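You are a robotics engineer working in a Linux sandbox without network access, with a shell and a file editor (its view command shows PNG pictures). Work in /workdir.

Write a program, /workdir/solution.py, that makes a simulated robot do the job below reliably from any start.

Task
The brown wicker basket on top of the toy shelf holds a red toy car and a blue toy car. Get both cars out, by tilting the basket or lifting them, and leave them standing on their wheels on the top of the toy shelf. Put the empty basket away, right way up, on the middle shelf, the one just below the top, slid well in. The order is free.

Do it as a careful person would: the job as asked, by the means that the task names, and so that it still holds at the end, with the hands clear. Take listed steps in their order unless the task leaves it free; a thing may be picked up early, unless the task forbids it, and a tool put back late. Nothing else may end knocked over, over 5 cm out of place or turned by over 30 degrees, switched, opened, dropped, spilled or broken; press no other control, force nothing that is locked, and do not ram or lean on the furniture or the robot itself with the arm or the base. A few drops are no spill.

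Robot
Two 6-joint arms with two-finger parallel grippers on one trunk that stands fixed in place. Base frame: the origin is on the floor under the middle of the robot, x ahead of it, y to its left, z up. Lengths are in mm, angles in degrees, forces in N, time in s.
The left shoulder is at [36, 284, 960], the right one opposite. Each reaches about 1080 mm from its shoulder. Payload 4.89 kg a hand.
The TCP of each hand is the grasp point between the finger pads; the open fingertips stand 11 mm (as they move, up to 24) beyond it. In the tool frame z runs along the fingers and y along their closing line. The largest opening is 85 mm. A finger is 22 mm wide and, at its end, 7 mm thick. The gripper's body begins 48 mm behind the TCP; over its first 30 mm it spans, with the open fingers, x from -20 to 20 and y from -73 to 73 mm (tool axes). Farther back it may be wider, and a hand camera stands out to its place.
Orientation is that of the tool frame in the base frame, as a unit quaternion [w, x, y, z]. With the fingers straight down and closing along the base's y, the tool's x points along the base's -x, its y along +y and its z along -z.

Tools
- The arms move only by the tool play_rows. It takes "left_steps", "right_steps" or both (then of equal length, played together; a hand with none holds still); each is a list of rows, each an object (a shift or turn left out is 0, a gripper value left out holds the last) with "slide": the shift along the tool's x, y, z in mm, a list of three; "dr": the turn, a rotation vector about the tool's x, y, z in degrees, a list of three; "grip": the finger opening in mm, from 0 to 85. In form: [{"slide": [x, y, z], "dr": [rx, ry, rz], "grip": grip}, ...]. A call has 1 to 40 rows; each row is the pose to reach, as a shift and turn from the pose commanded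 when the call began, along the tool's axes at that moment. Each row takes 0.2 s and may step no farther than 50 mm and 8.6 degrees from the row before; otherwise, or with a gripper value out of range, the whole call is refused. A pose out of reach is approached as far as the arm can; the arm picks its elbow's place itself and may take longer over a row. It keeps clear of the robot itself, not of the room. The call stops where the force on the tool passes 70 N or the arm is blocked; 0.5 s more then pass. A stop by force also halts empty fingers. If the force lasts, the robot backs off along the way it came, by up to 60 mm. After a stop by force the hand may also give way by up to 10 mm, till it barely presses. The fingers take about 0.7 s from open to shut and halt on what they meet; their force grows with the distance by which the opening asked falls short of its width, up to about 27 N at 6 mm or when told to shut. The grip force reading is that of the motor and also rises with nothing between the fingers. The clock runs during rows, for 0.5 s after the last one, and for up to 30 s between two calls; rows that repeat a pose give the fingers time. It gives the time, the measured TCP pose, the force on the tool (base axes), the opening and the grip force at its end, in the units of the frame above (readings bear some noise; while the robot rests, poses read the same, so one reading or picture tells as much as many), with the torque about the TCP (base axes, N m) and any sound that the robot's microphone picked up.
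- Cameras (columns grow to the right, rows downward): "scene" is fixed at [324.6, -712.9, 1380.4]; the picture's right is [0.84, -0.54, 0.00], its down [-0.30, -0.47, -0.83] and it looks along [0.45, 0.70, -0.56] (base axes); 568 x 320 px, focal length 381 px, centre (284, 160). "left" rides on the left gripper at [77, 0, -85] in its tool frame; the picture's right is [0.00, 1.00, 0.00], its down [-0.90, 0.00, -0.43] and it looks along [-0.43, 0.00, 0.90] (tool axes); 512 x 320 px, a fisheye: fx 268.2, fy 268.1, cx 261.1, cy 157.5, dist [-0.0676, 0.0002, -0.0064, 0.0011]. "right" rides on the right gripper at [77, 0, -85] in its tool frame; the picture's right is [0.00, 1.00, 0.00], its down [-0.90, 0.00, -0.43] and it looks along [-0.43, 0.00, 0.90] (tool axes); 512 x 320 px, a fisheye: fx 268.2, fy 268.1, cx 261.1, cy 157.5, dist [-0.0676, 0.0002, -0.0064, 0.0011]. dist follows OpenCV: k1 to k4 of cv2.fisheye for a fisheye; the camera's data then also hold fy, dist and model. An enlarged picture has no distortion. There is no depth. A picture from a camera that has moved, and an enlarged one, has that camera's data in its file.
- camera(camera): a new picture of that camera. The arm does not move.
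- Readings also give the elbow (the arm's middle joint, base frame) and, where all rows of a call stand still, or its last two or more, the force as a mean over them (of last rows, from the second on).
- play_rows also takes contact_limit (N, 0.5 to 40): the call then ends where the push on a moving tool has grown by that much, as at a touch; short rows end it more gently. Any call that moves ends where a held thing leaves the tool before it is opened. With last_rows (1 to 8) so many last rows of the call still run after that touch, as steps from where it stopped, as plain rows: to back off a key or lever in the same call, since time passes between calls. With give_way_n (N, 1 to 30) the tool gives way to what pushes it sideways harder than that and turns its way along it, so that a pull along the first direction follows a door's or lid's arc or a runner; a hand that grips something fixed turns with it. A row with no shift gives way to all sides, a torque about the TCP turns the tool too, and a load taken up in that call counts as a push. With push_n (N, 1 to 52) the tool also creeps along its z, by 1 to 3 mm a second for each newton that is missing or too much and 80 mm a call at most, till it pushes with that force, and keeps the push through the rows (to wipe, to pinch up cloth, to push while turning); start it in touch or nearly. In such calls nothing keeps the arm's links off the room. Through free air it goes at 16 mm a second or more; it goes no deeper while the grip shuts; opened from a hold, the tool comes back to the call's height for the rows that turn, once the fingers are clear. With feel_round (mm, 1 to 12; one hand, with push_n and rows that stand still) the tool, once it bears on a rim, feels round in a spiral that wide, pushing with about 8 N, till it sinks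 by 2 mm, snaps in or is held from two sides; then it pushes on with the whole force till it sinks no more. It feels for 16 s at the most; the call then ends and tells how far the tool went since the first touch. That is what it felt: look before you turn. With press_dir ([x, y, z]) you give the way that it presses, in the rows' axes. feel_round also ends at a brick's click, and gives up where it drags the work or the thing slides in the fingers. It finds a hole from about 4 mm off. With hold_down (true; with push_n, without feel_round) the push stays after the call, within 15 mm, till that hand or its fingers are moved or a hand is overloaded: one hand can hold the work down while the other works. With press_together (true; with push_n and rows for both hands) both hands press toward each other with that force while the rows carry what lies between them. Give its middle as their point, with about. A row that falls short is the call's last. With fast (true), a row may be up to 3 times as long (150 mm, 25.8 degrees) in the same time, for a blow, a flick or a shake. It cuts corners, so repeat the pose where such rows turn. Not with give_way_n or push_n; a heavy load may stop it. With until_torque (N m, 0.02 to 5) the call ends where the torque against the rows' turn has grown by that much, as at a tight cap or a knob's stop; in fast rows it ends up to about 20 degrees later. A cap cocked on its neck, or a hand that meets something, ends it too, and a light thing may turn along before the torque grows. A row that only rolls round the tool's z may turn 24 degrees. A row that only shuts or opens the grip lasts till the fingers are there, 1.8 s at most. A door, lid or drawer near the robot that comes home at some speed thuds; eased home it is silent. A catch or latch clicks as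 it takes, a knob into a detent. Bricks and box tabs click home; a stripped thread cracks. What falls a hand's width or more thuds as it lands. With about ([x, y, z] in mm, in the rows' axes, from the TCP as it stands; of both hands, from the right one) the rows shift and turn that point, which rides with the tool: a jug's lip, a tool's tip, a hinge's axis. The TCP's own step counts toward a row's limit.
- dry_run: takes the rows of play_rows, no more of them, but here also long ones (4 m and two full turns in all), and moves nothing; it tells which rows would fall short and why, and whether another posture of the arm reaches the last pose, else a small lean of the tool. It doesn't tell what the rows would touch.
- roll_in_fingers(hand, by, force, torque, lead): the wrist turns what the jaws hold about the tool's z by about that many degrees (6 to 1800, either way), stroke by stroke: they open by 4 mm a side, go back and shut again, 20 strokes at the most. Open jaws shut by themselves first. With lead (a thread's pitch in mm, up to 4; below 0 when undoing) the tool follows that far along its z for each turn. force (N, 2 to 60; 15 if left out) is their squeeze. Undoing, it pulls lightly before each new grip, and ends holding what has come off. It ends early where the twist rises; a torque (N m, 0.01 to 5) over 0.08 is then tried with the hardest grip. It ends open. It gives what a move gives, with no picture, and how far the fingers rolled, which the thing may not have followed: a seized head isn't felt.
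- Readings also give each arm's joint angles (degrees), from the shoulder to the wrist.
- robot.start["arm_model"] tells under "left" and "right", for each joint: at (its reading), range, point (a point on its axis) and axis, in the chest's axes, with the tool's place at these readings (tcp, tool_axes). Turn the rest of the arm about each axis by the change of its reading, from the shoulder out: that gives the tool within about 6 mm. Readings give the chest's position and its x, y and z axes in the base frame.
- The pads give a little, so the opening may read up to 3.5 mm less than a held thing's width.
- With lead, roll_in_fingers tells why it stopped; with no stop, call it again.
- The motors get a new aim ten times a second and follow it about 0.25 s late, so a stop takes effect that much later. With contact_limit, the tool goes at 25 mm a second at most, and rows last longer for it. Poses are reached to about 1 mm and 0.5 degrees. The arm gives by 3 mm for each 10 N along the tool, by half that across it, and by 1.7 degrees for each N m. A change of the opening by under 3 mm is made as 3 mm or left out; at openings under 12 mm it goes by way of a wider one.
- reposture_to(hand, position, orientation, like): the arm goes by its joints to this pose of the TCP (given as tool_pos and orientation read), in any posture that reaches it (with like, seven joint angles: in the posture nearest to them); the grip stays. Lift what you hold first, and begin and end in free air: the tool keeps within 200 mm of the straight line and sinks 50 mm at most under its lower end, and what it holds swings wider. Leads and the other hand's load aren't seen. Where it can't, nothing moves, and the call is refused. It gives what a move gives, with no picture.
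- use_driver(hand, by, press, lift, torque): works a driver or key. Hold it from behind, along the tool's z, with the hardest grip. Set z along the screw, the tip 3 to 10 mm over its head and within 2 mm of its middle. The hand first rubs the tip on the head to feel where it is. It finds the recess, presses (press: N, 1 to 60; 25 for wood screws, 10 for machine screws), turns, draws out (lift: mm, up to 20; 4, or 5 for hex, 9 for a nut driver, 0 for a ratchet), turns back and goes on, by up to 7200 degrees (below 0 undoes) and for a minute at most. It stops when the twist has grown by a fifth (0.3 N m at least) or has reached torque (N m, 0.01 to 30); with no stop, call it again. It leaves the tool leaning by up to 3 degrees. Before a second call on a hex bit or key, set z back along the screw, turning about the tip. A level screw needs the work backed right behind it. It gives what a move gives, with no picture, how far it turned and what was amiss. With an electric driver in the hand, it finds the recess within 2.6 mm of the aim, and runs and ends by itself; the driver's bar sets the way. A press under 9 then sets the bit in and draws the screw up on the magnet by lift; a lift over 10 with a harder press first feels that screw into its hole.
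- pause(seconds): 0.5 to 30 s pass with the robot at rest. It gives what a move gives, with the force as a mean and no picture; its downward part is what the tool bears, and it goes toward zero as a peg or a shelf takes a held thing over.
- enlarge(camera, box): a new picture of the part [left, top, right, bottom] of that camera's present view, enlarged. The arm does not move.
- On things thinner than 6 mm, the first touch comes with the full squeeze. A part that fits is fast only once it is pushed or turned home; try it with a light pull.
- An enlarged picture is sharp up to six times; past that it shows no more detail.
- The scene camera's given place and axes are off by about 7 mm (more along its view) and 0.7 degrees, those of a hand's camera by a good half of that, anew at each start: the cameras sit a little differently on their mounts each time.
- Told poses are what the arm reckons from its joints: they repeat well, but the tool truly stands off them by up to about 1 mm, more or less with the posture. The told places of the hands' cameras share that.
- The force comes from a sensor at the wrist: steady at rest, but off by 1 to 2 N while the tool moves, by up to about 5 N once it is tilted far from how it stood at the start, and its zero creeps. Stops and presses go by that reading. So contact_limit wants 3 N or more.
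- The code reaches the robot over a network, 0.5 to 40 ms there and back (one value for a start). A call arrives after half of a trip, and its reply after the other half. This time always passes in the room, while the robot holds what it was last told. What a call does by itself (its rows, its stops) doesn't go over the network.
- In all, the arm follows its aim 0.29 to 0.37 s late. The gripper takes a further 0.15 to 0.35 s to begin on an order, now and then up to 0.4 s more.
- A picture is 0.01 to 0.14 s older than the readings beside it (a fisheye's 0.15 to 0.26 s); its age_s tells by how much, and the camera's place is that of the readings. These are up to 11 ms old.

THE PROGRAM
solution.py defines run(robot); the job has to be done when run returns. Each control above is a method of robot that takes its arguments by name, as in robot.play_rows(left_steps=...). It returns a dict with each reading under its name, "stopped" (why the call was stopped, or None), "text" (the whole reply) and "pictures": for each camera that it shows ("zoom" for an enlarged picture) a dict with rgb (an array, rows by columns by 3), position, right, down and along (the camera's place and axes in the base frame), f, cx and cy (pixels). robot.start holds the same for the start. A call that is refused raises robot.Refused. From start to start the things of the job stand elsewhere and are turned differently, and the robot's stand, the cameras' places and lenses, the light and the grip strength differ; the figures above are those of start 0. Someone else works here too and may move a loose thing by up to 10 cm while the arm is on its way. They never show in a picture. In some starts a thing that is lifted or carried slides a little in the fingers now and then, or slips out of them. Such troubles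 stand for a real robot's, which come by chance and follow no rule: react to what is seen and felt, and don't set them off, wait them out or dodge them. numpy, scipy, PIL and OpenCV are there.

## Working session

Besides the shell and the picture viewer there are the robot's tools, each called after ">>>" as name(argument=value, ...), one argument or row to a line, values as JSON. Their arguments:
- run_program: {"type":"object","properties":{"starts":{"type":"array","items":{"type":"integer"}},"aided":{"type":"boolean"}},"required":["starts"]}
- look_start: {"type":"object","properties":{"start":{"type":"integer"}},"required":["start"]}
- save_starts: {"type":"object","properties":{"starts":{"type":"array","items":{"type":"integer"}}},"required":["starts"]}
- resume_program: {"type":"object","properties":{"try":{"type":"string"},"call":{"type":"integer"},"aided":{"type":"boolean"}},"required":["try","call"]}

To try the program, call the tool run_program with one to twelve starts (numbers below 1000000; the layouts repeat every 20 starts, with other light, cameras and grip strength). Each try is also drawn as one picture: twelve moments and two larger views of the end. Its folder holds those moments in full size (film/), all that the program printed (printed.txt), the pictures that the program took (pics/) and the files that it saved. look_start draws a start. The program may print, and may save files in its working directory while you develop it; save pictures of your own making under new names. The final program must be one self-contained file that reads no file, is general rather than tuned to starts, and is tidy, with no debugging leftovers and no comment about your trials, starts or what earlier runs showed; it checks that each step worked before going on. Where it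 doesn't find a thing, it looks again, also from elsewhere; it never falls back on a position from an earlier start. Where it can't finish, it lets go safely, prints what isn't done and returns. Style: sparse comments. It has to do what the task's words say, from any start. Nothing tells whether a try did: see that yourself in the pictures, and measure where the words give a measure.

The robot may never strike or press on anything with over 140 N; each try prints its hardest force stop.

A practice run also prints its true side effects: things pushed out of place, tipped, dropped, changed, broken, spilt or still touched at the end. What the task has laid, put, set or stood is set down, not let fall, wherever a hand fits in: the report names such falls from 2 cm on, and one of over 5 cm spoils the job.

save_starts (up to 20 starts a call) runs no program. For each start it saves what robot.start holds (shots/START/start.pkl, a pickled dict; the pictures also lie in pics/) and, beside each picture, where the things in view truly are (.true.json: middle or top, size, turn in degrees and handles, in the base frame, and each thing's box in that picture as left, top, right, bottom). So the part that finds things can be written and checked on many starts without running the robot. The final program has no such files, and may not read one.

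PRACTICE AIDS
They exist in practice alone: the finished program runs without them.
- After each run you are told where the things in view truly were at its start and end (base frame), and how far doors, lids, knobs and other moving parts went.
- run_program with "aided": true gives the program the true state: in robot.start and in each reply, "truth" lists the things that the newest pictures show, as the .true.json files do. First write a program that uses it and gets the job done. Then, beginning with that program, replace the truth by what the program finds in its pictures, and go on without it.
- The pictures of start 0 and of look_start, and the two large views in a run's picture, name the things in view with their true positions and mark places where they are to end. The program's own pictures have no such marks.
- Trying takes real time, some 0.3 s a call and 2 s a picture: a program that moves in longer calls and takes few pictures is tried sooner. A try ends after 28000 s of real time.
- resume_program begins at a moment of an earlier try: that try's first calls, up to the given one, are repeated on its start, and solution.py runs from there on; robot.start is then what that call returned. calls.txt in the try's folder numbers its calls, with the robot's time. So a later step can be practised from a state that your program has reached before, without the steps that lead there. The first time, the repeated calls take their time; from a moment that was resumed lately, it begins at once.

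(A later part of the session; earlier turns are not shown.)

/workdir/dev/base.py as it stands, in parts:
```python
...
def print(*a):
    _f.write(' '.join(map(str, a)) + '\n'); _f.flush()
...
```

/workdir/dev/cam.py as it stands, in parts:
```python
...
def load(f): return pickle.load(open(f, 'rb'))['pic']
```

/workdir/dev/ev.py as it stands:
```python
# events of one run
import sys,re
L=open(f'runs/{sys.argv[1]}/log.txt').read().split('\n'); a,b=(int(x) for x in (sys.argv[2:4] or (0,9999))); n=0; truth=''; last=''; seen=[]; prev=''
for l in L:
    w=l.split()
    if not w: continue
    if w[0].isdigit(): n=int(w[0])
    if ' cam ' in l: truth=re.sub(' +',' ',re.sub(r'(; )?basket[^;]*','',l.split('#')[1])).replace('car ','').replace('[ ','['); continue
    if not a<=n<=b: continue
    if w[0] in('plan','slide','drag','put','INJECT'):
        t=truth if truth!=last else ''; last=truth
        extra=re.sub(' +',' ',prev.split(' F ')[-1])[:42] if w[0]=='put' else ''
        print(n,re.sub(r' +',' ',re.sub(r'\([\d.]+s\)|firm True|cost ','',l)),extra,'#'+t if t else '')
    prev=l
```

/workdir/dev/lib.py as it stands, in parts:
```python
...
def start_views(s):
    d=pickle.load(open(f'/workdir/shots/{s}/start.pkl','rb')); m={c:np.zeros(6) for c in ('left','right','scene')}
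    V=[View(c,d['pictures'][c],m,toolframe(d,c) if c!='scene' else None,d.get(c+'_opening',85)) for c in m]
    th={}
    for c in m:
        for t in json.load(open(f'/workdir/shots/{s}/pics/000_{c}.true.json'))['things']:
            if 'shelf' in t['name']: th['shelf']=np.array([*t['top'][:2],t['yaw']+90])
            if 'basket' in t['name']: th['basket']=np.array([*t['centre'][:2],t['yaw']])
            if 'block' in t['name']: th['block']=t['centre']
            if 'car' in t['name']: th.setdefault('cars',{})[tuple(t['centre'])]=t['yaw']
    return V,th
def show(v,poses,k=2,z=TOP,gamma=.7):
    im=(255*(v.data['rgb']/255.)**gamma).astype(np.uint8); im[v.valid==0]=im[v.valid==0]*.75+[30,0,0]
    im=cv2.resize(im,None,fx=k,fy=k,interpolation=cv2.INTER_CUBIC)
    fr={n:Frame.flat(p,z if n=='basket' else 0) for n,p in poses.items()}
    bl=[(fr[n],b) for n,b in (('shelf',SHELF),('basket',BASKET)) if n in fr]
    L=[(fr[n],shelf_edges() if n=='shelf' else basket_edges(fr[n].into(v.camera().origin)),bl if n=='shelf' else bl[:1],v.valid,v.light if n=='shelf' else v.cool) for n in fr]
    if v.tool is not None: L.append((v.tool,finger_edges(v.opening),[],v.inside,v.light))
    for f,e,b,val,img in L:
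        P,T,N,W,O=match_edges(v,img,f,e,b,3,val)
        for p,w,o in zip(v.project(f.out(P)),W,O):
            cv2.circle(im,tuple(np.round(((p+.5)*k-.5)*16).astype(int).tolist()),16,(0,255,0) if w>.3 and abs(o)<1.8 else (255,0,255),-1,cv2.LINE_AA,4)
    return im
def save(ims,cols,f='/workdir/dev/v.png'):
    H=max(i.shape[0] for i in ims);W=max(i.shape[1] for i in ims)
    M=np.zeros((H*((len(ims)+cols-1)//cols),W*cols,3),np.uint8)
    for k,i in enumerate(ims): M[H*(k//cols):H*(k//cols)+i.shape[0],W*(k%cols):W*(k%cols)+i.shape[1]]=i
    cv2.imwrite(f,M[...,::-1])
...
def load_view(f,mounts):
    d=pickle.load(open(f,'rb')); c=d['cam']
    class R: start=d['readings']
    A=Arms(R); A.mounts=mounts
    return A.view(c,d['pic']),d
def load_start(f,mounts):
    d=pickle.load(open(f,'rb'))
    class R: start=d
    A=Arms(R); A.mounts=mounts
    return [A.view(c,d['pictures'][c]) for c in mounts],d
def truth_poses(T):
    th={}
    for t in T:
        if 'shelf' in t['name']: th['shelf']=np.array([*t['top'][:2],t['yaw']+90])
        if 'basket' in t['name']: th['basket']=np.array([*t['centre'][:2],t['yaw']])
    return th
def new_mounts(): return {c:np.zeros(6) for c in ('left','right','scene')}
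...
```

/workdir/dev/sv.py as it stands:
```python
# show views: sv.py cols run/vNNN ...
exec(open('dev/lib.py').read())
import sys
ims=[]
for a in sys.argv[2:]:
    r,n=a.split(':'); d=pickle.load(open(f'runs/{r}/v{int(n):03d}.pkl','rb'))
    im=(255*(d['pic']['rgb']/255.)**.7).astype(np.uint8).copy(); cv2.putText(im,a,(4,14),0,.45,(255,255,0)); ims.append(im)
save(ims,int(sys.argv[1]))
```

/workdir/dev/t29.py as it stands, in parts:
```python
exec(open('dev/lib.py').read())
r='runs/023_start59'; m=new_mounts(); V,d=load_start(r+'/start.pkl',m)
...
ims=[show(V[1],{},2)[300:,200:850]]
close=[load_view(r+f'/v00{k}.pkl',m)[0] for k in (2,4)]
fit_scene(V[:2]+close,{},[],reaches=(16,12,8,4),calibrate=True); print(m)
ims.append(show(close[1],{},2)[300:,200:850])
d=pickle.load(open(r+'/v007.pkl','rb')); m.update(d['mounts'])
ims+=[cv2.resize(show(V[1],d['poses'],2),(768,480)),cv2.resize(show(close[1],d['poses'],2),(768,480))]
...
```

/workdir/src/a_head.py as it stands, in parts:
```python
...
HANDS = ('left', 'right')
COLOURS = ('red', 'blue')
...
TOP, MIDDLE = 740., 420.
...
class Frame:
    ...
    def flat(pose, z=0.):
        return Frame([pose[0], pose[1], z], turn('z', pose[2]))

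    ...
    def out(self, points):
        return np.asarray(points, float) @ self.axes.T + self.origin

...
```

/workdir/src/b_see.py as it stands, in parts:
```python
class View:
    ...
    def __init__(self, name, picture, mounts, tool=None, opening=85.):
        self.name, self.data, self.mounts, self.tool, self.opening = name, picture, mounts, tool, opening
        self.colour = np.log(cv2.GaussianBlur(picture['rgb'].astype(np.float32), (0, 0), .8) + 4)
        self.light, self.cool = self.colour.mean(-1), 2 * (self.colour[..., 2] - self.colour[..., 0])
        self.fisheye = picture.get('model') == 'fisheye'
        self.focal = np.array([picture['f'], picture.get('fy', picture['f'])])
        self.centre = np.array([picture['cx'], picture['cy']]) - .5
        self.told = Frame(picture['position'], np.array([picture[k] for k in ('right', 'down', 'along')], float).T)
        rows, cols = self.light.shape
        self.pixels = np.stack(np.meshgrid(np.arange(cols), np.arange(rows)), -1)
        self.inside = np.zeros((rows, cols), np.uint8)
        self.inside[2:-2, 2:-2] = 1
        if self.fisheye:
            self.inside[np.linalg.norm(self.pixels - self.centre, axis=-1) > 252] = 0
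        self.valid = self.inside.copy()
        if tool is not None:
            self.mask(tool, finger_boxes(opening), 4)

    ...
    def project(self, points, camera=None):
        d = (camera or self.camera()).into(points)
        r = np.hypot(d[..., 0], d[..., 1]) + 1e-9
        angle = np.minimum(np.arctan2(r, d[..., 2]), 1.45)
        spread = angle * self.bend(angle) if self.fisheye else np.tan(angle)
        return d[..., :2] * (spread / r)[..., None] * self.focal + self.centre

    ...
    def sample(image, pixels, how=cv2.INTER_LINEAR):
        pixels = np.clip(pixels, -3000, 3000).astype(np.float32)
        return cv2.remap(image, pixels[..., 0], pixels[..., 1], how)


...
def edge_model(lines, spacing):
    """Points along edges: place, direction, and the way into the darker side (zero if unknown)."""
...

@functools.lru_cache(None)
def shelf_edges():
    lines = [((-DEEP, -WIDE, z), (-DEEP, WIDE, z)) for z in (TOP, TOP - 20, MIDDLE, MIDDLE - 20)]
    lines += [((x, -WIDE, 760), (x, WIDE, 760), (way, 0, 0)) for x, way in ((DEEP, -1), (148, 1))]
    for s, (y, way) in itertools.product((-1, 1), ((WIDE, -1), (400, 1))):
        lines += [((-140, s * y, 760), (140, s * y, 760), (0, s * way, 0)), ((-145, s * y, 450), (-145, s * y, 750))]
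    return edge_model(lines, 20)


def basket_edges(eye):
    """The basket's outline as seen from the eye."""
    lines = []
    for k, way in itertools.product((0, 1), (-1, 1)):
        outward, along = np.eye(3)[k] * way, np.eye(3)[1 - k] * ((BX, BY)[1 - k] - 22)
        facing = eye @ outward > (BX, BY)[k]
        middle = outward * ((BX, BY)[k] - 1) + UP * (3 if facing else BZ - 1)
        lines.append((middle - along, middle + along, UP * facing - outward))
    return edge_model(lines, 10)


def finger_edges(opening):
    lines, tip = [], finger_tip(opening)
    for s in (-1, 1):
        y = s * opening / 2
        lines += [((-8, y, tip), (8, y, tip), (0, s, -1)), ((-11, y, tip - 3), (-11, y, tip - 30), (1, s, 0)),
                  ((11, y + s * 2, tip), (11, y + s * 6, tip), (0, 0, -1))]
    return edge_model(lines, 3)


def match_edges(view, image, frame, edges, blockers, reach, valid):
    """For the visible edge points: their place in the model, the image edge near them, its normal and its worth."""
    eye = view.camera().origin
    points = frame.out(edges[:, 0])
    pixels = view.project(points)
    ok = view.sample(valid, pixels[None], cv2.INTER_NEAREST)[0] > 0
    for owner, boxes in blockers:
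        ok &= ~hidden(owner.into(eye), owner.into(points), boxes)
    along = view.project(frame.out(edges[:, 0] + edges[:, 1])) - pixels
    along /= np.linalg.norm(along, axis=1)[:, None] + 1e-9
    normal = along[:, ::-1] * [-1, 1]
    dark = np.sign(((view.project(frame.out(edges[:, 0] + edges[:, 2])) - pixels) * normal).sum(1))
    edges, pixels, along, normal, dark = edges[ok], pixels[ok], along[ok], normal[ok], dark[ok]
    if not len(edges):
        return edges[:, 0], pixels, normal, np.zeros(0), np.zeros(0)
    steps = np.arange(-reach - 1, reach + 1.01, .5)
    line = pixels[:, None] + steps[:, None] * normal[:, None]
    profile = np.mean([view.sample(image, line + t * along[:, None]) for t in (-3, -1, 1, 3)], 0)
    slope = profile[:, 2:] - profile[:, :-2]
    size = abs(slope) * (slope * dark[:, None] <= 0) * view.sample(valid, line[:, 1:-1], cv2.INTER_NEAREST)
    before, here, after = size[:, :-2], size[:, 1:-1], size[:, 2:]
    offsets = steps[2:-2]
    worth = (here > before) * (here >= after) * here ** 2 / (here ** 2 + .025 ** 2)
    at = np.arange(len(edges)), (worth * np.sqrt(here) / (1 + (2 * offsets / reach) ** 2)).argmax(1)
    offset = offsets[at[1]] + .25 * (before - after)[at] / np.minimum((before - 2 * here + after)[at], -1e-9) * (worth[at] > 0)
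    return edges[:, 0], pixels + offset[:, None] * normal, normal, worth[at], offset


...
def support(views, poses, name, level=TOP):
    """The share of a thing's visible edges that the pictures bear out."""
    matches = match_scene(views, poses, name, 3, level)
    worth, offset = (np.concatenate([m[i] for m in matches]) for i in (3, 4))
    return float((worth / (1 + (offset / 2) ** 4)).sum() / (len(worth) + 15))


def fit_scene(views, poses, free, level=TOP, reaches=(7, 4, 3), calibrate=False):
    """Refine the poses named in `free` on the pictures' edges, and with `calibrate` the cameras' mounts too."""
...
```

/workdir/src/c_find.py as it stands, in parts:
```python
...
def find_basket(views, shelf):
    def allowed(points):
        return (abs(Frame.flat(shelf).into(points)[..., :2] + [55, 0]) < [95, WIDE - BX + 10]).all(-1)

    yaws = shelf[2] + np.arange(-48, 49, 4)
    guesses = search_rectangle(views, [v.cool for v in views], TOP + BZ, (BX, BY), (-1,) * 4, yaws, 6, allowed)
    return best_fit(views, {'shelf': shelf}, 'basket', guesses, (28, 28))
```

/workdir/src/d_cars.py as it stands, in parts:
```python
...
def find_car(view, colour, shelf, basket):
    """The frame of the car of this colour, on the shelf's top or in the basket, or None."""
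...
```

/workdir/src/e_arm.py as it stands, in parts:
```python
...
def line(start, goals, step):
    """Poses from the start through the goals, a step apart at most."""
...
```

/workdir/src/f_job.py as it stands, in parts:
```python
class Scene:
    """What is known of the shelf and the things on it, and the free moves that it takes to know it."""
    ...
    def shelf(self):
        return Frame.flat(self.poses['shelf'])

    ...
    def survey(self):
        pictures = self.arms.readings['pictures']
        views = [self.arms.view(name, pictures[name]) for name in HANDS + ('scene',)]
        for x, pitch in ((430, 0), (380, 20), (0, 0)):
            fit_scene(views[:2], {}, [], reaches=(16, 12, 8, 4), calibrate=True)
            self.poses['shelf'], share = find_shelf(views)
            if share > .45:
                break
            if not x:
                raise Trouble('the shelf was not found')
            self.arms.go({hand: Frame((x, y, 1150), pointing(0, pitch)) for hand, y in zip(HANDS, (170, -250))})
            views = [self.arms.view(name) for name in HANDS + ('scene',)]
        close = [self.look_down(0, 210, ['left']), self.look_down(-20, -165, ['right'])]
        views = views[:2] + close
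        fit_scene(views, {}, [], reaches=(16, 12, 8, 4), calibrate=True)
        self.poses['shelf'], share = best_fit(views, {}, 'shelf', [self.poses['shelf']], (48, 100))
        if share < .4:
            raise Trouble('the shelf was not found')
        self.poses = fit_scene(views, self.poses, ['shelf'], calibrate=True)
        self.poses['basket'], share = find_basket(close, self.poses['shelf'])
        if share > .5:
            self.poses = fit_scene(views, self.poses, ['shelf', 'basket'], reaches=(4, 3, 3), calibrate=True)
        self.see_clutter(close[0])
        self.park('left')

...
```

View /workdir/dev/v.png

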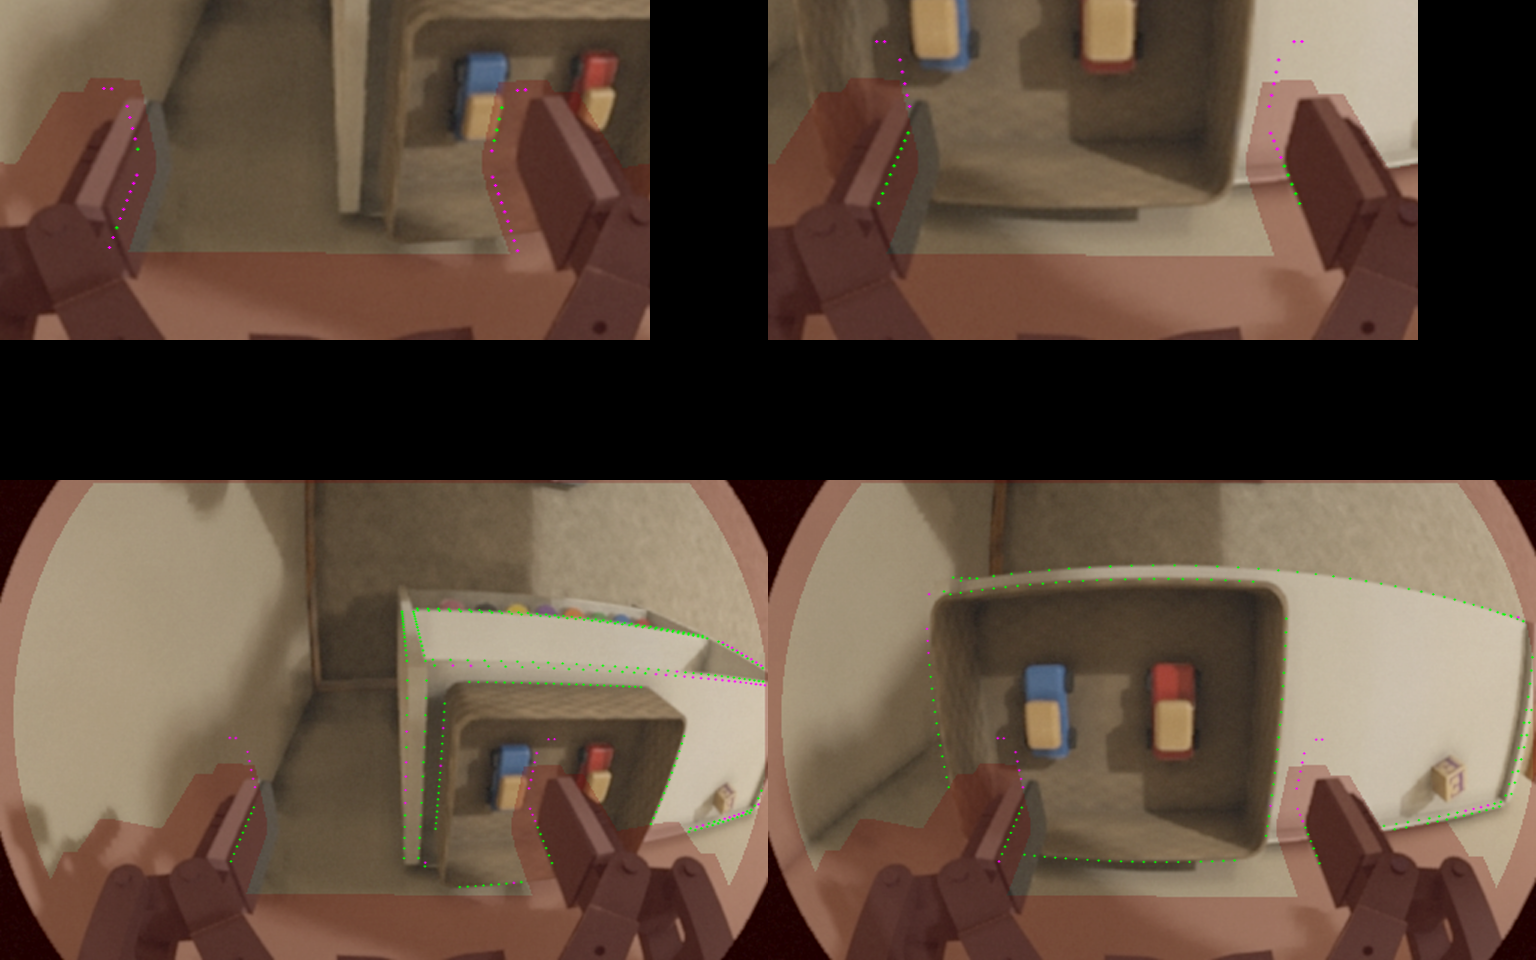

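```bash
cd /workdir; python3 - <<'EOF'
s=open('src/b_see.py').read()
s=s.replace('''def match_edges(view''','''def align_on_fingers(views):
    """Find how far each hand's camera is shifted on its mount, from where the open fingers show."""
    steps = np.arange(-13, 13.5)
    shifts = np.stack(np.meshgrid(steps, steps, 1.5 * steps[1::3]), -1).reshape(-1, 3)
    for hand in HANDS:
        score = -.05 * (shifts ** 2).sum(1) / 9
        for view in (v for v in views if v.name == hand):
            edges = finger_edges(view.opening)
            points = view.tool.out(edges[:, 0]) - (shifts @ view.told.axes.T)[:, None]
            pixels, ahead, darker = (view.project(points + edges[:, k] @ view.tool.axes.T * (k > 0), view.told) for k in range(3))
            normal = (ahead - pixels)[..., ::-1] * [-1, 1]
            normal *= (np.sign(((darker - pixels) * normal).sum(-1)) / np.linalg.norm(normal, axis=-1))[..., None]
            contrast = view.sample(view.light, pixels - 1.5 * normal) - view.sample(view.light, pixels + 1.5 * normal)
            score = score + (np.maximum(contrast, 0) / (abs(contrast) + .15)).sum(1)
        views[0].mounts[hand] = np.r_[shifts[score.argmax()], 0, 0, 0]


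def match_edges(view''',1)
open('src/b_see.py','w').write(s)
EOF
cat > dev/t30.py <<'EOF'
exec(open('dev/lib.py').read())
import sys
src=open('src/b_see.py').read(); src=src[src.index('def align_on'):src.index('def match_edges')].replace("        views[0].mounts[hand] =","        far=np.linalg.norm((shifts-shifts[score.argmax()])[:,:2],axis=1)>3.5; MARG[hand]=(score.max(),score[far].max())\n        views[0].mounts[hand] ="); MARG={}; exec(src)
if len(sys.argv)>1: exec(sys.argv[1])
seen=set(); W=[]
for r in sorted(glob.glob('runs/02[1-9]_*')+glob.glob('runs/01[69]_*')):
    if r.split('start')[1] in seen or not glob.glob(r+'/v007.pkl'): continue
    seen.add(r.split('start')[1]); m=new_mounts(); V,d=load_start(r+'/start.pkl',m); ref=pickle.load(open(r+'/v007.pkl','rb'))['mounts']
    t=time.time(); align_on_fingers(V[:2]); t=time.time()-t; a=dict(m); A=dict(MARG)
    align_on_fingers(V[:2]+[load_view(r+f'/v00{k}.pkl',m)[0] for k in (2,4)])
    for h in HANDS:
        W.append((A[h][1]/A[h][0],MARG[h][1]/MARG[h][0]))
        if np.linalg.norm((a[h]-m[h])[:2])>2 or np.linalg.norm((ref[h]-m[h])[:2])>2.5 or W[-1][1]>.75: print(r[5:],h,a[h][:3],m[h][:3],ref[h][:3],np.array(A[h]),np.array(MARG[h]))
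print(len(W),np.round(100*np.percentile(W,[50,90,100],axis=0)),t)
EOF
python3 dev/t30.py
```

```text
016_start1 right [ 4. -1.  0.] [ 4. -2.  0.] [ 3.1 -1.3  0.1] [16.6 13.1] [33.7 25.4]
016_start24 left [-2.  -4.  -4.5] [-2.  -4.  -4.5] [-2.2 -3.9 -5.8] [23.4 17.8] [46.4 36.6]
016_start24 right [ 6.  -5.  -4.5] [ 0.  -1.  13.5] [-0.4 -0.1 11.8] [14.1 13.1] [28.2 23.9]
016_start25 right [ 1. -1.  0.] [0. 1. 0.] [ 1.7  1.2 -1.8] [14.1 13.3] [28.  22.8]
016_start27 left [-4. -1.  9.] [-4. -3.  9.] [-4.6 -1.5  7.6] [22.1 14.4] [43.  34.6]
016_start27 right [ 3. 12.  9.] [-4.   2.   4.5] [-3.9  3.3  0.3] [13.2 12.7] [26.  22.4]
016_start5 right [-2.   2.  -4.5] [-1.  0.  0.] [-1.1  0.8 -2.5] [13.7 13. ] [28.3 23.2]
016_start6 left [ 2. -1. -9.] [ 2. -1. -9.] [ 2.5 -0.5 -7.6] [22.9 17.9] [44.7 33.9]
016_start6 right [ 3. -2.  9.] [4. 2. 0.] [ 3.4  3.  -0.5] [11.5  8.7] [26.6 23.9]
016_start7 right [-2.  2.  0.] [-2.  1.  0.] [-0.8  1.6  0.1] [18.4 13.9] [33.5 26.3]
019_start12 left [-3.  -2.  13.5] [-3.  -3.  13.5] [-2.6 -1.8 12.3] [22.9 15.4] [44.5 33.8]
019_start12 right [ 3.  -1.  -4.5] [ 3.   0.  -4.5] [ 2.7 -0.4 -6.2] [18.6 14. ] [35.5 30.4]
019_start13 left [-3.  2.  0.] [-3.  2.  0.] [-2.2  3.5 -2.3] [23.4 18.4] [45.4 36.8]
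019_start13 right [ 0.   2.  -4.5] [0. 0. 0.] [-0.1  0.5 -2. ] [16.1 14.2] [32.9 28.6]
019_start14 right [ 3.  -1.   4.5] [ 3.  -1.   4.5] [ 2.4  2.1 -2.1] [12.7 12.3] [26.6 22.2]
019_start15 right [-2.  3.  0.] [-2.  3.  0.] [-0.7  1.7  1.7] [18.6 14.8] [33.9 27.8]
019_start9 right [-3.   3.   4.5] [-3.   3.   4.5] [-2.8  5.8 -1.4] [13.6 13. ] [27.6 24.2]
021_start41 right [  4.  -10.  -13.5] [-2.  -3.   4.5] [-2.3 -2.6  4.4] [16.2 16.2] [37.7 27.2]
022_start40 right [-1.  3. -9.] [-1.  3. -9.] [-1.6  2.  -6.6] [18.4 15.3] [38.5 31.9]
022_start44 left [-2.  -2.   4.5] [-2.  -2.   4.5] [-1.1 -1.7  3.2] [21.8 17.6] [44.2 34.4]
022_start44 right [-4. -3.  0.] [-4. -4.  0.] [-4.7 -4.   0.1] [15.4 14.3] [36.2 28.1]
022_start45 right [ 1. -1.  0.] [ 1. -1.  0.] [ 1.8 -1.5  0.3] [17.8 13.3] [33.3 27.9]
022_start46 left [-1. -1.  0.] [-1. -1.  0.] [-0.7 -0.4 -0.7] [22.5 17. ] [45.4 34.2]
022_start46 right [-1. -2.  0.] [-1. -2.  0.] [-0.7 -1.5 -1.9] [15.1 13.3] [32.6 30. ]
022_start47 right [ 3.  -3.   4.5] [ 3. -1.  0.] [ 2.9 -0.8  0.9] [12.8 11.2] [27.8 25.5]
022_start48 right [ 3.  4. -9.] [ 3.  4. -9.] [ 2.7  2.5 -8.9] [14.3 13. ] [28.7 26.7]
022_start49 left [ 5. -4.  0.] [ 5. -4.  0.] [ 3.9 -2.8 -2.2] [19.2 16.5] [39.4 35.1]
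022_start49 right [-2.   3.   4.5] [-1.   3.   4.5] [-1.5  2.9  5.6] [18.5 12.7] [32.5 26.4]
022_start50 right [1.  0.  4.5] [ 1.  -1.   4.5] [-0.2 -0.4  2.4] [18.7 14.7] [36.  30.3]
022_start52 right [ 1. -2.  0.] [ 1. -2.  0.] [ 0.5 -2.1 -0.4] [14.  12.9] [30.7 24.7]
023_start53 left [ 0. -5. -9.] [ 0. -5. -9.] [ 1.1 -4.  -8. ] [22.5 16.6] [46.5 36.4]
023_start53 right [4. 2. 9.] [4.  3.  4.5] [3.6 3.6 3.2] [12.4 11.8] [29.6 25.2]
023_start54 right [-6. -2.  0.] [-6.  -3.   4.5] [-5.  -2.1  0.9] [15.5 15.4] [30.2 28.7]
023_start55 right [0. 4. 0.] [0. 3. 0.] [0.5 1.6 1.4] [16.4 13.9] [34.4 27.6]
023_start57 right [1.  1.  4.5] [1.  1.  4.5] [1.3 2.3 2.2] [17.7 15. ] [34.5 27.8]
023_start59 left [ 1.   0.  -4.5] [ 1.  1. -9.] [ 0.9  0.5 -8.1] [22.5 16.7] [43.4 35.4]
023_start59 right [-1.   5.  13.5] [-7. -1.  0.] [-0.5 10.   4.4] [13.8 12.6] [28.8 28.5]
78 [[ 76.  75.]
 [ 95.  87.]
 [100.  99.]] 0.13630056381225586
```

```bash
cd /workdir; cat > dev/t31.py <<'EOF'
exec(open('dev/lib.py').read())
ims=[]
Y,Z=np.meshgrid(np.arange(25,100,.1),np.arange(22,-58,-.1))
VS=[]
for r in sorted(glob.glob('runs/022_*')+glob.glob('runs/016_*')):
    ref=pickle.load(open(r+'/v007.pkl','rb'))['mounts']; V,d=load_start(r+'/start.pkl',ref); VS+=[V[0],load_view(r+'/v002.pkl',ref)[0],V[1]]
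for x in (11,15):
    acc=[]
    for v in VS:
        for s in (1,-1):
            P=np.stack([x+0*Y,s*Y,Z],-1); L=v.sample(v.light,v.project(v.tool.out(P))); acc.append(L-L[400:500,300:400].mean())
    M=np.mean(acc,0); im=np.repeat(np.clip((M+.6)/1.8*255,0,255).astype(np.uint8)[...,None],3,2).copy()
    for y in range(30,100,10): cv2.line(im,((y-25)*10,0),((y-25)*10,800),(255,255,0),1); cv2.putText(im,str(y),((y-25)*10+2,12),0,.45,(255,0,0))
    for z in range(20,-58,-10): cv2.line(im,(0,(22-z)*10),(750,(22-z)*10),(255,255,0),1); cv2.putText(im,str(z),(2,(22-z)*10-2),0,.45,(255,0,0))
    ims.append(im)
save(ims,2)
EOF
python3 dev/t31.py
```

```text
(no output)
```

View /workdir/dev/v.png

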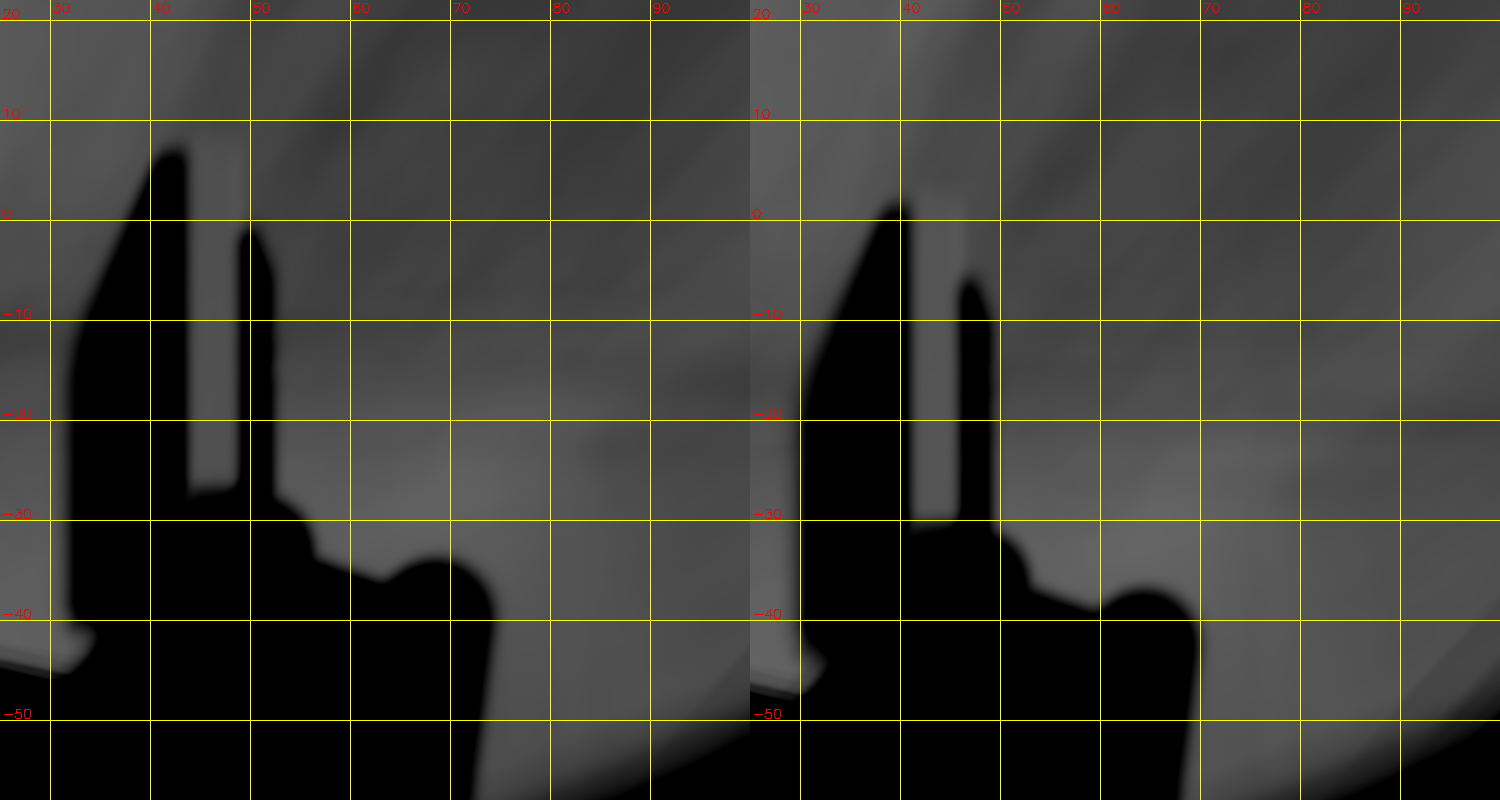

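```bash
cd /workdir; cat >> dev/t31.py <<'EOF'
acc=[]
for v in VS:
    for s in (1,-1):
        P=np.stack([11+0*Y,s*Y,Z],-1); acc.append(v.sample(v.light,v.project(v.tool.out(P))))
M=np.mean(acc,0)
def pk(p,c):
    g=np.gradient(cv2.GaussianBlur(p[None],(0,0),2)[0]); a=abs(g); return [(round(c[i],1),round(float(g[i])*10,2)) for i in range(1,len(g)-1) if a[i]>a[i-1] and a[i]>=a[i+1] and a[i]>.01]
for z in (2,-8,-16,-24,-44,-54): print('z',z,*pk(M[int((22-z)*10)],Y[0]))
for y in (46,58,61,67,70): print('y',y,*pk(M[:,int((y-25)*10)],Z[:,0]))
EOF
python3 dev/t31.py | sed 's/np.float64//g'
```

```text
z 2 ((38.6), -0.42) ((43.6), 0.48)
z -8 ((34.1), -0.3) ((43.6), 0.51) ((49.0), -0.57) ((52.1), 0.46)
z -16 ((31.9), -0.31) ((43.6), 0.54) ((49.0), -0.6) ((52.2), 0.47)
z -24 ((31.9), -0.36) ((43.6), 0.55) ((49.0), -0.62) ((52.2), 0.58)
z -44 ((25.5), 0.13) ((33.3), -0.4) ((49.3), -0.26) ((61.8), 0.27) ((73.8), 0.43)
z -54 ((26.7), 0.11) ((34.7), 0.31) ((38.6), 0.29) ((41.7), 0.31) ((46.1), -0.33) ((50.7), 0.17) ((51.5), 0.15) ((55.9), 0.32) ((57.4), -0.24) ((60.6), 0.28) ((72.6), 0.41) ((96.1), -0.1) ((99.5), -0.12)
y 46 ((-26.8), -0.32) ((-47.4), -0.23) ((-47.8), -0.22) ((-49.1), -0.17) ((-49.8), -0.24) ((-50.7), 0.16) ((-52.1), -0.19) ((-53.3), -0.24) ((-54.3), -0.35) ((-56.7), -0.66)
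y 58 ((-34.7), -0.54) ((-54.7), -0.33) ((-57.3), -0.32)
y 61 ((-35.8), -0.58) ((-56.2), -0.28)
y 67 ((-34.2), -0.49) ((-38.3), -0.13) ((-41.5), 0.18)
y 70 ((-34.2), -0.44)
```

```bash
cd /workdir; python3 - <<'EOF'
s=open('src/b_see.py').read()
a=s.index("def finger_edges"); b=s.index("def match_edges")
s=s[:a]+'''@functools.lru_cache(None)
def finger_edges():
    """Edges of the open fingers and their knuckles, in the tool frame."""
    lines = [((-8, 42.5, 11), (8, 42.5, 11), (0, 1, -1)), ((-11, 42.5, 8), (-11, 42.5, -19), (1, 1, 0)),
             ((11, 43.6, 5), (11, 43.6, -25), (0, -1, 0)), ((11, 49, -4), (11, 49, -25), (0, 1, 0)),
             ((11, 52.2, -7), (11, 52.2, -26), (0, -1, 0)), ((11, 44.5, -26.8), (11, 48, -26.8), (0, 0, -1)),
             ((11, 57, -34.3), (11, 63, -36.5), (0, 0, -1)), ((11, 65.5, -34.2), (11, 71.5, -34.2), (0, 0, -1)),
             ((11, 74, -42), (11, 72.6, -54), (0, -1, 0))]
    return edge_model(np.r_[lines, np.multiply(lines, [1, -1, 1])], 3)


def align_on_fingers(views):
    """Find how far each hand's camera is shifted on its mount, from where the open fingers show."""
    steps = np.arange(-13., 14)
    shifts = np.stack(np.meshgrid(steps, steps, 1.5 * steps[1::3]), -1).reshape(-1, 3)
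    places, along, dark = finger_edges().transpose(1, 0, 2)
    for hand in HANDS:
        score = -.005 * (shifts ** 2).sum(1)
        for view in (v for v in views if v.name == hand):
            offsets = (shifts @ view.told.axes.T)[:, None]
            pixels, ahead, darker = (view.project(view.tool.out(places + step) - offsets, view.told) for step in (0, along, dark))
            normal = (ahead - pixels)[..., ::-1] * [-1, 1]
            normal *= (np.sign(((darker - pixels) * normal).sum(-1)) / np.linalg.norm(normal, axis=-1))[..., None]
            contrast = view.sample(view.light, pixels - 1.5 * normal) - view.sample(view.light, pixels + 1.5 * normal)
            score = score + (np.maximum(contrast, 0) / (abs(contrast) + .15)).sum(1)
        views[0].mounts[hand] = np.r_[shifts[score.argmax()], 0, 0, 0]


'''+s[b:]
s=s.replace("finger_edges(v.opening)","finger_edges()")
s=s.replace("self.name, self.data, self.mounts, self.tool, self.opening = name, picture, mounts, tool, opening","self.name, self.data, self.mounts, self.tool = name, picture, mounts, tool")
open('src/b_see.py','w').write(s)
s=open('src/f_job.py').read()
s=s.replace("fit_scene(views[:2], {}, [], reaches=(16, 12, 8, 4), calibrate=True)","align_on_fingers(views)").replace("fit_scene(views, {}, [], reaches=(16, 12, 8, 4), calibrate=True)","align_on_fingers(views)")
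open('src/f_job.py','w').write(s)
EOF
sed -i 's/finger_edges(v.opening)/finger_edges()/' dev/lib.py; sed -i 's/>\.75:/>.8:/' dev/t30.py; python3 dev/t30.py
cat > dev/t32.py <<'EOF'
# replay the survey on saved views
exec(open('dev/lib.py').read())
import sys,multiprocessing
if len(sys.argv)>1: exec(sys.argv[1])
def job(r):
    d=pickle.load(open(r+'/start.pkl','rb'))
    class R: start=d
    sc=Scene(R); Q=[2,4]; sc.look_down=lambda *a: load_view(r+f'/v00{Q.pop(0)}.pkl',sc.arms.mounts)[0]; sc.park=lambda h:0
    sc.survey(); v,d7=load_view(r+'/v007.pkl',sc.arms.mounts); T=truth_poses(d['truth']+d7['truth']); b,sh=find_basket([v],sc.poses['shelf'])
    cars=[find_car(v,c,sc.shelf,Frame.flat(b,TOP)) for c in COLOURS]; TC=[t['centre'] for t in d7['truth'] if t['name'].endswith('car')]
    e=np.mean([min((c.origin-t for t in TC),key=np.linalg.norm) for c in cars],0)@sc.shelf.axes
    f=lambda e:np.r_[e[:2]@sc.shelf.axes[:2,:2],e[2]]
    return np.r_[f(sc.poses['shelf']-T['shelf']),f(b-T['basket']),e[:2],support([v],sc.poses,'shelf'),sh]
rs={r.split('start')[1]:r for r in sorted(glob.glob('runs/01[69]_*')+glob.glob('runs/02[1-9]_*')+glob.glob('runs/03*')) if glob.glob(r+'/v007.pkl') and glob.glob(r+'/v004.pkl') and pickle.load(open(r+'/v007.pkl','rb'))['truth']}
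with multiprocessing.Pool() as P: E=np.array(P.map(job,list(rs.values())))
np.set_printoptions(precision=2); print(len(E),'mean',E.mean(0),'\nsd',E.std(0),'\nmax',abs(E-E.mean(0)).max(0))
EOF
python3 dev/t32.py
```

```text
016_start24 right [-1.   0.  13.5] [-1.   0.  13.5] [-0.4 -0.1 11.8] [50.3 45.9] [107.3  90.8]
019_start9 right [-3.  6.  0.] [-3.  6.  0.] [-2.8  5.8 -1.4] [59.5 51.2] [115.8  94.9]
023_start59 right [-6.  0.  0.] [-6.  0.  0.] [-0.5 10.   4.4] [59.2 41.7] [126.1  80.9]
78 [[71. 70.]
 [77. 77.]
 [91. 85.]] 0.3850672245025635
39 mean [-0.06 -0.37  0.04  2.14 -1.02  0.03  1.06 -0.22  0.72  0.72] 
sd [1.45 0.62 0.19 1.51 1.59 0.39 1.44 1.65 0.08 0.03] 
max [5.65 1.48 0.67 4.31 4.01 1.13 3.46 4.22 0.26 0.08]
```

```bash
cd /workdir; echo "for r,e in zip(rs.values(),E):
    if abs(e[0])>2.5 or e[8]<.6: print(r,e)" >> dev/t32.py; python3 dev/t32.py | tail -n +4; python3 dev/ev.py 023_start57 0 260
```

```text
runs/023_start0 [ 0.39 -0.48  0.24  1.19 -0.29  0.37 -2.31  0.32  0.54  0.73]
runs/019_start2 [ 2.82 -0.66 -0.01  6.42  1.71  0.82  2.2   1.92  0.77  0.7 ]
runs/019_start16 [-5.71  0.01 -0.62 -2.17 -0.01 -0.59 -1.25  1.06  0.58  0.69]
runs/021_start41 [-0.22 -0.53  0.4   3.02  2.73  0.41 -1.54  4.    0.46  0.69]
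runs/022_start51 [-3.09 -0.49 -0.42  2.17 -0.05  0.33  2.23  0.84  0.6   0.79]
7  plan blue right 1.5 o 64 [ -3 -277 772] [1. 0. 0.]   # [-5 -154 766] -180 t0; [-4 -274 766] -180 t0
17  put False [-15 150 760] -90 roll 0  [0 1 1] o 49.6 0 held thing injected 
24  plan blue right 0.8 o 60 [-49 43 777] [ 63. -25. 0.]   # [-5 -154 766] -180 t0; [-42 38 763] 71 t115
33  plan blue right 1.5 o 64 [-18 18 766] [-42. 0. 0.]   
42  plan red right 1.5 o 64 [ -4 -156 772] [0. 0. 0.]   
52  put False [-15 150 760] -90 roll 0  [0 0 0] o 49.6 0 held thing injected 
61  plan blue right 0.0 o 60 [-32 32 778] [75. 0. 0.]   # [11 -20 763] 48 t115; [-43 38 763] 71 t115
75  plan blue right 0.0 o 60 [-31 30 778] [-109. 0. 0.]   
86  plan blue right 3.6 o 60 [-29 36 777] [73. 0. 24.]   
97  plan blue right 3.6 o 60 [-30 36 777] [-109. 0. -24.]   
108  plan blue right 6.6 o 50 [-33 26 777] [-108. 0. 24.]   
119  plan blue right 10.8 o 60 [-34 34 777] [ 76. -18. 13.]   
131  plan blue right 3.0 o 50 [-30 29 778] [71. 0. 0.]   
145  plan blue right 10.8 o 60 [-34 34 777] [-106. 18. -13.]   
156  plan blue right 0.0 o 60 [-31 31 778] [-109. 0. 0.]   
167  plan blue right 10.8 o 60 [-35 30 777] [-113. 18. 13.]   
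178  plan blue right 3.6 o 60 [-28 37 777] [72. 0. 24.]   
189  plan blue right 3.6 o 60 [-29 35 777] [-108. 0. -24.]   
200  plan blue right 6.6 o 50 [-32 26 777] [-108. 0. 24.]   
211  plan blue right 10.8 o 60 [-35 29 777] [ 70. -18. -13.]   
219  INJECT basket off by [-84.4 -13. ]  # [11 -20 763] 48 t115; [-42 38 763] 71 t115
219  plan -30 {'left': (([-30., 142., 56.]), ([ -0., 0., -15.])), 'right': (([-117., -30., 56.]), ([90., 0., 0.]))}   
230  plan -30 {'left': (([-30., 142., 56.]), ([ -0., 0., -15.])), 'right': (([-117., -30., 56.]), ([90., 0., 0.]))}   
243  plan -30 {'left': (([-30., 142., 56.]), ([ -0., 0., -15.])), 'right': (([-117., -30., 56.]), ([90., 0., 0.]))}   # [16 -9 763] 46 t115; [-42 38 763] 71 t115
```

```bash
cd /workdir; sed -n '/^ 61 /,/^ 75 /p' runs/023_start57/log.txt | cut -c1-130 | grep -v best_fit; python3 dev/t25.py 023_start57:61:b 023_start57:64:b 023_start57:66:b 023_start57:68:b 023_start57:24:b 023_start57:27:b
```

```text
 61 cam right # car [ 11 -20 763] 48 t115; car [-43  38 763] 71 t115; basket [  -4 -214  785] 0 t0
      find_car blue [-34  35 765] 75 roll 90 (0.1s)
      plan blue right cost 0.0 o 60 firm True [-32  32 778] [75.  0.  0.] (1.0s)
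 62 play r t111 [-31  31 891] F [0 0 0] o 60.5 0 
 63 play r t114 [-31  31 828] F [0 1 0] o 60.5 0 
 64 cam right # car [ 11 -20 763] 48 t115; car [-43  38 763] 71 t115; basket [  -4 -214  785] 0 t0
      find_car blue None (0.0s)
 65 play r t116 [-31  31 800] F [-1  0  0] o 60.5 0 
 66 cam right # car [ 11 -20 763] 48 t115; car [-43  38 763] 71 t115; basket [  -4 -214  785] 0 t0
      find_car blue None (0.0s)
 67 play r t118 [-31  31 792] F [-1  1  1] o 60.5 0 stopped in row 2 (right hand): the force on the tool changed by as much as 
 68 play r t118 [-31  31 792] F [-1  0  1] o 60.5 0 
 69 play r t120 [-31  31 890] F [-1  1  0] o 60.5 0 
 70 play r t122 [ -23 -218 1024] F [0 0 1] o 85.1 0 
 71 cam right # car [ 11 -20 763] 48 t115; car [-43  38 763] 71 t115; basket [  -4 -214  785] 0 t0
      find_car red None (0.1s)
 72 play r t126 [  14  -39 1024] F [-1  0  1] o 85.1 0 
 73 cam right # car [ 11 -20 763] 48 t115; car [-43  38 763] 71 t115; basket [  -4 -214  785] 0 t0
      find_car red [ 31 -40 760] 125 roll 0 (0.1s)
      find_car blue None (0.0s)
 74 play r t128 [ -54   34 1024] F [ 0 -1  1] o 85.1 0 
 75 cam right # car [ 11 -20 763] 48 t115; car [-43  38 763] 71 t115; basket [  -4 -214  785] 0 t0
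023_start57:61:b [(0.23, 75, 90), (0.2, 145, 0), (0.2, 255, 90), (0.17, 248, -90), (0.17, 70, -90)]
023_start57:64:b no blob
023_start57:66:b no blobTraceback (most recent call last):
  File "/workdir/dev/t25.py", line 7, in <module>
    r,n,c=a.split(':'); f=f'runs/{r}/v{int(n):03d}.pkl'; d=pickle.load(open(f,'rb'))
                                                                       ~~~~^^^^^^^^
FileNotFoundError: [Errno 2] No such file or directory: 'runs/023_start57/v068.pkl'
```

View /workdir/dev/v.png

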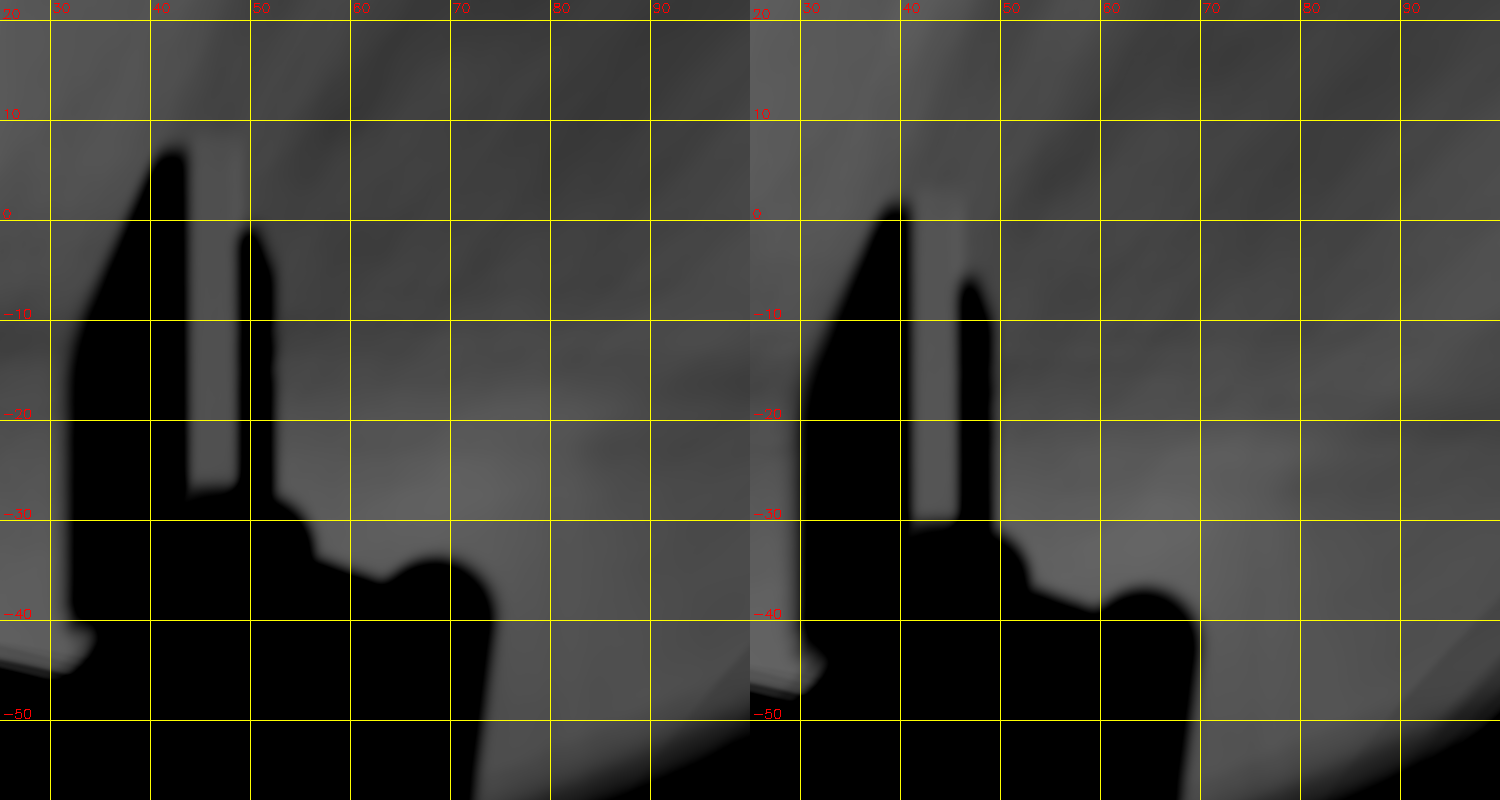

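```bash
cd /workdir; python3 dev/sv.py 3 023_start57:7 023_start57:61 023_start57:64 023_start57:66 023_start57:73 023_start57:27;  python3 - <<'EOF'
exec(open('dev/lib.py').read())
for r,n in (('023_start57',7),('023_start57',61),('023_start57',66),('023_start57',73),('022_start49',7),('022_start42',7)):
    d=pickle.load(open(f'runs/{r}/v{n:03d}.pkl','rb')); v,_=load_view(f'runs/{r}/v{n:03d}.pkl',d['mounts'])
    a, b = v.colour[..., 0] - v.colour[..., 1], v.colour[..., 1] - v.colour[..., 2]
    print(r,n,'median a,b %.2f %.2f'%(np.median(a[v.valid>0]),np.median(b[v.valid>0])),'min a+b %.2f'%np.percentile((a+b)[v.valid>0],.1))
EOF
```

```text
023_start57 7 median a,b 0.30 0.46 min a+b -0.19
023_start57 61 median a,b 0.20 0.37 min a+b -0.20
023_start57 66 median a,b 0.18 0.31 min a+b -0.23
023_start57 73 median a,b 0.21 0.38 min a+b -0.01
022_start49 7 median a,b 0.28 0.38 min a+b -0.30
022_start42 7 median a,b 0.27 0.39 min a+b -0.40
```

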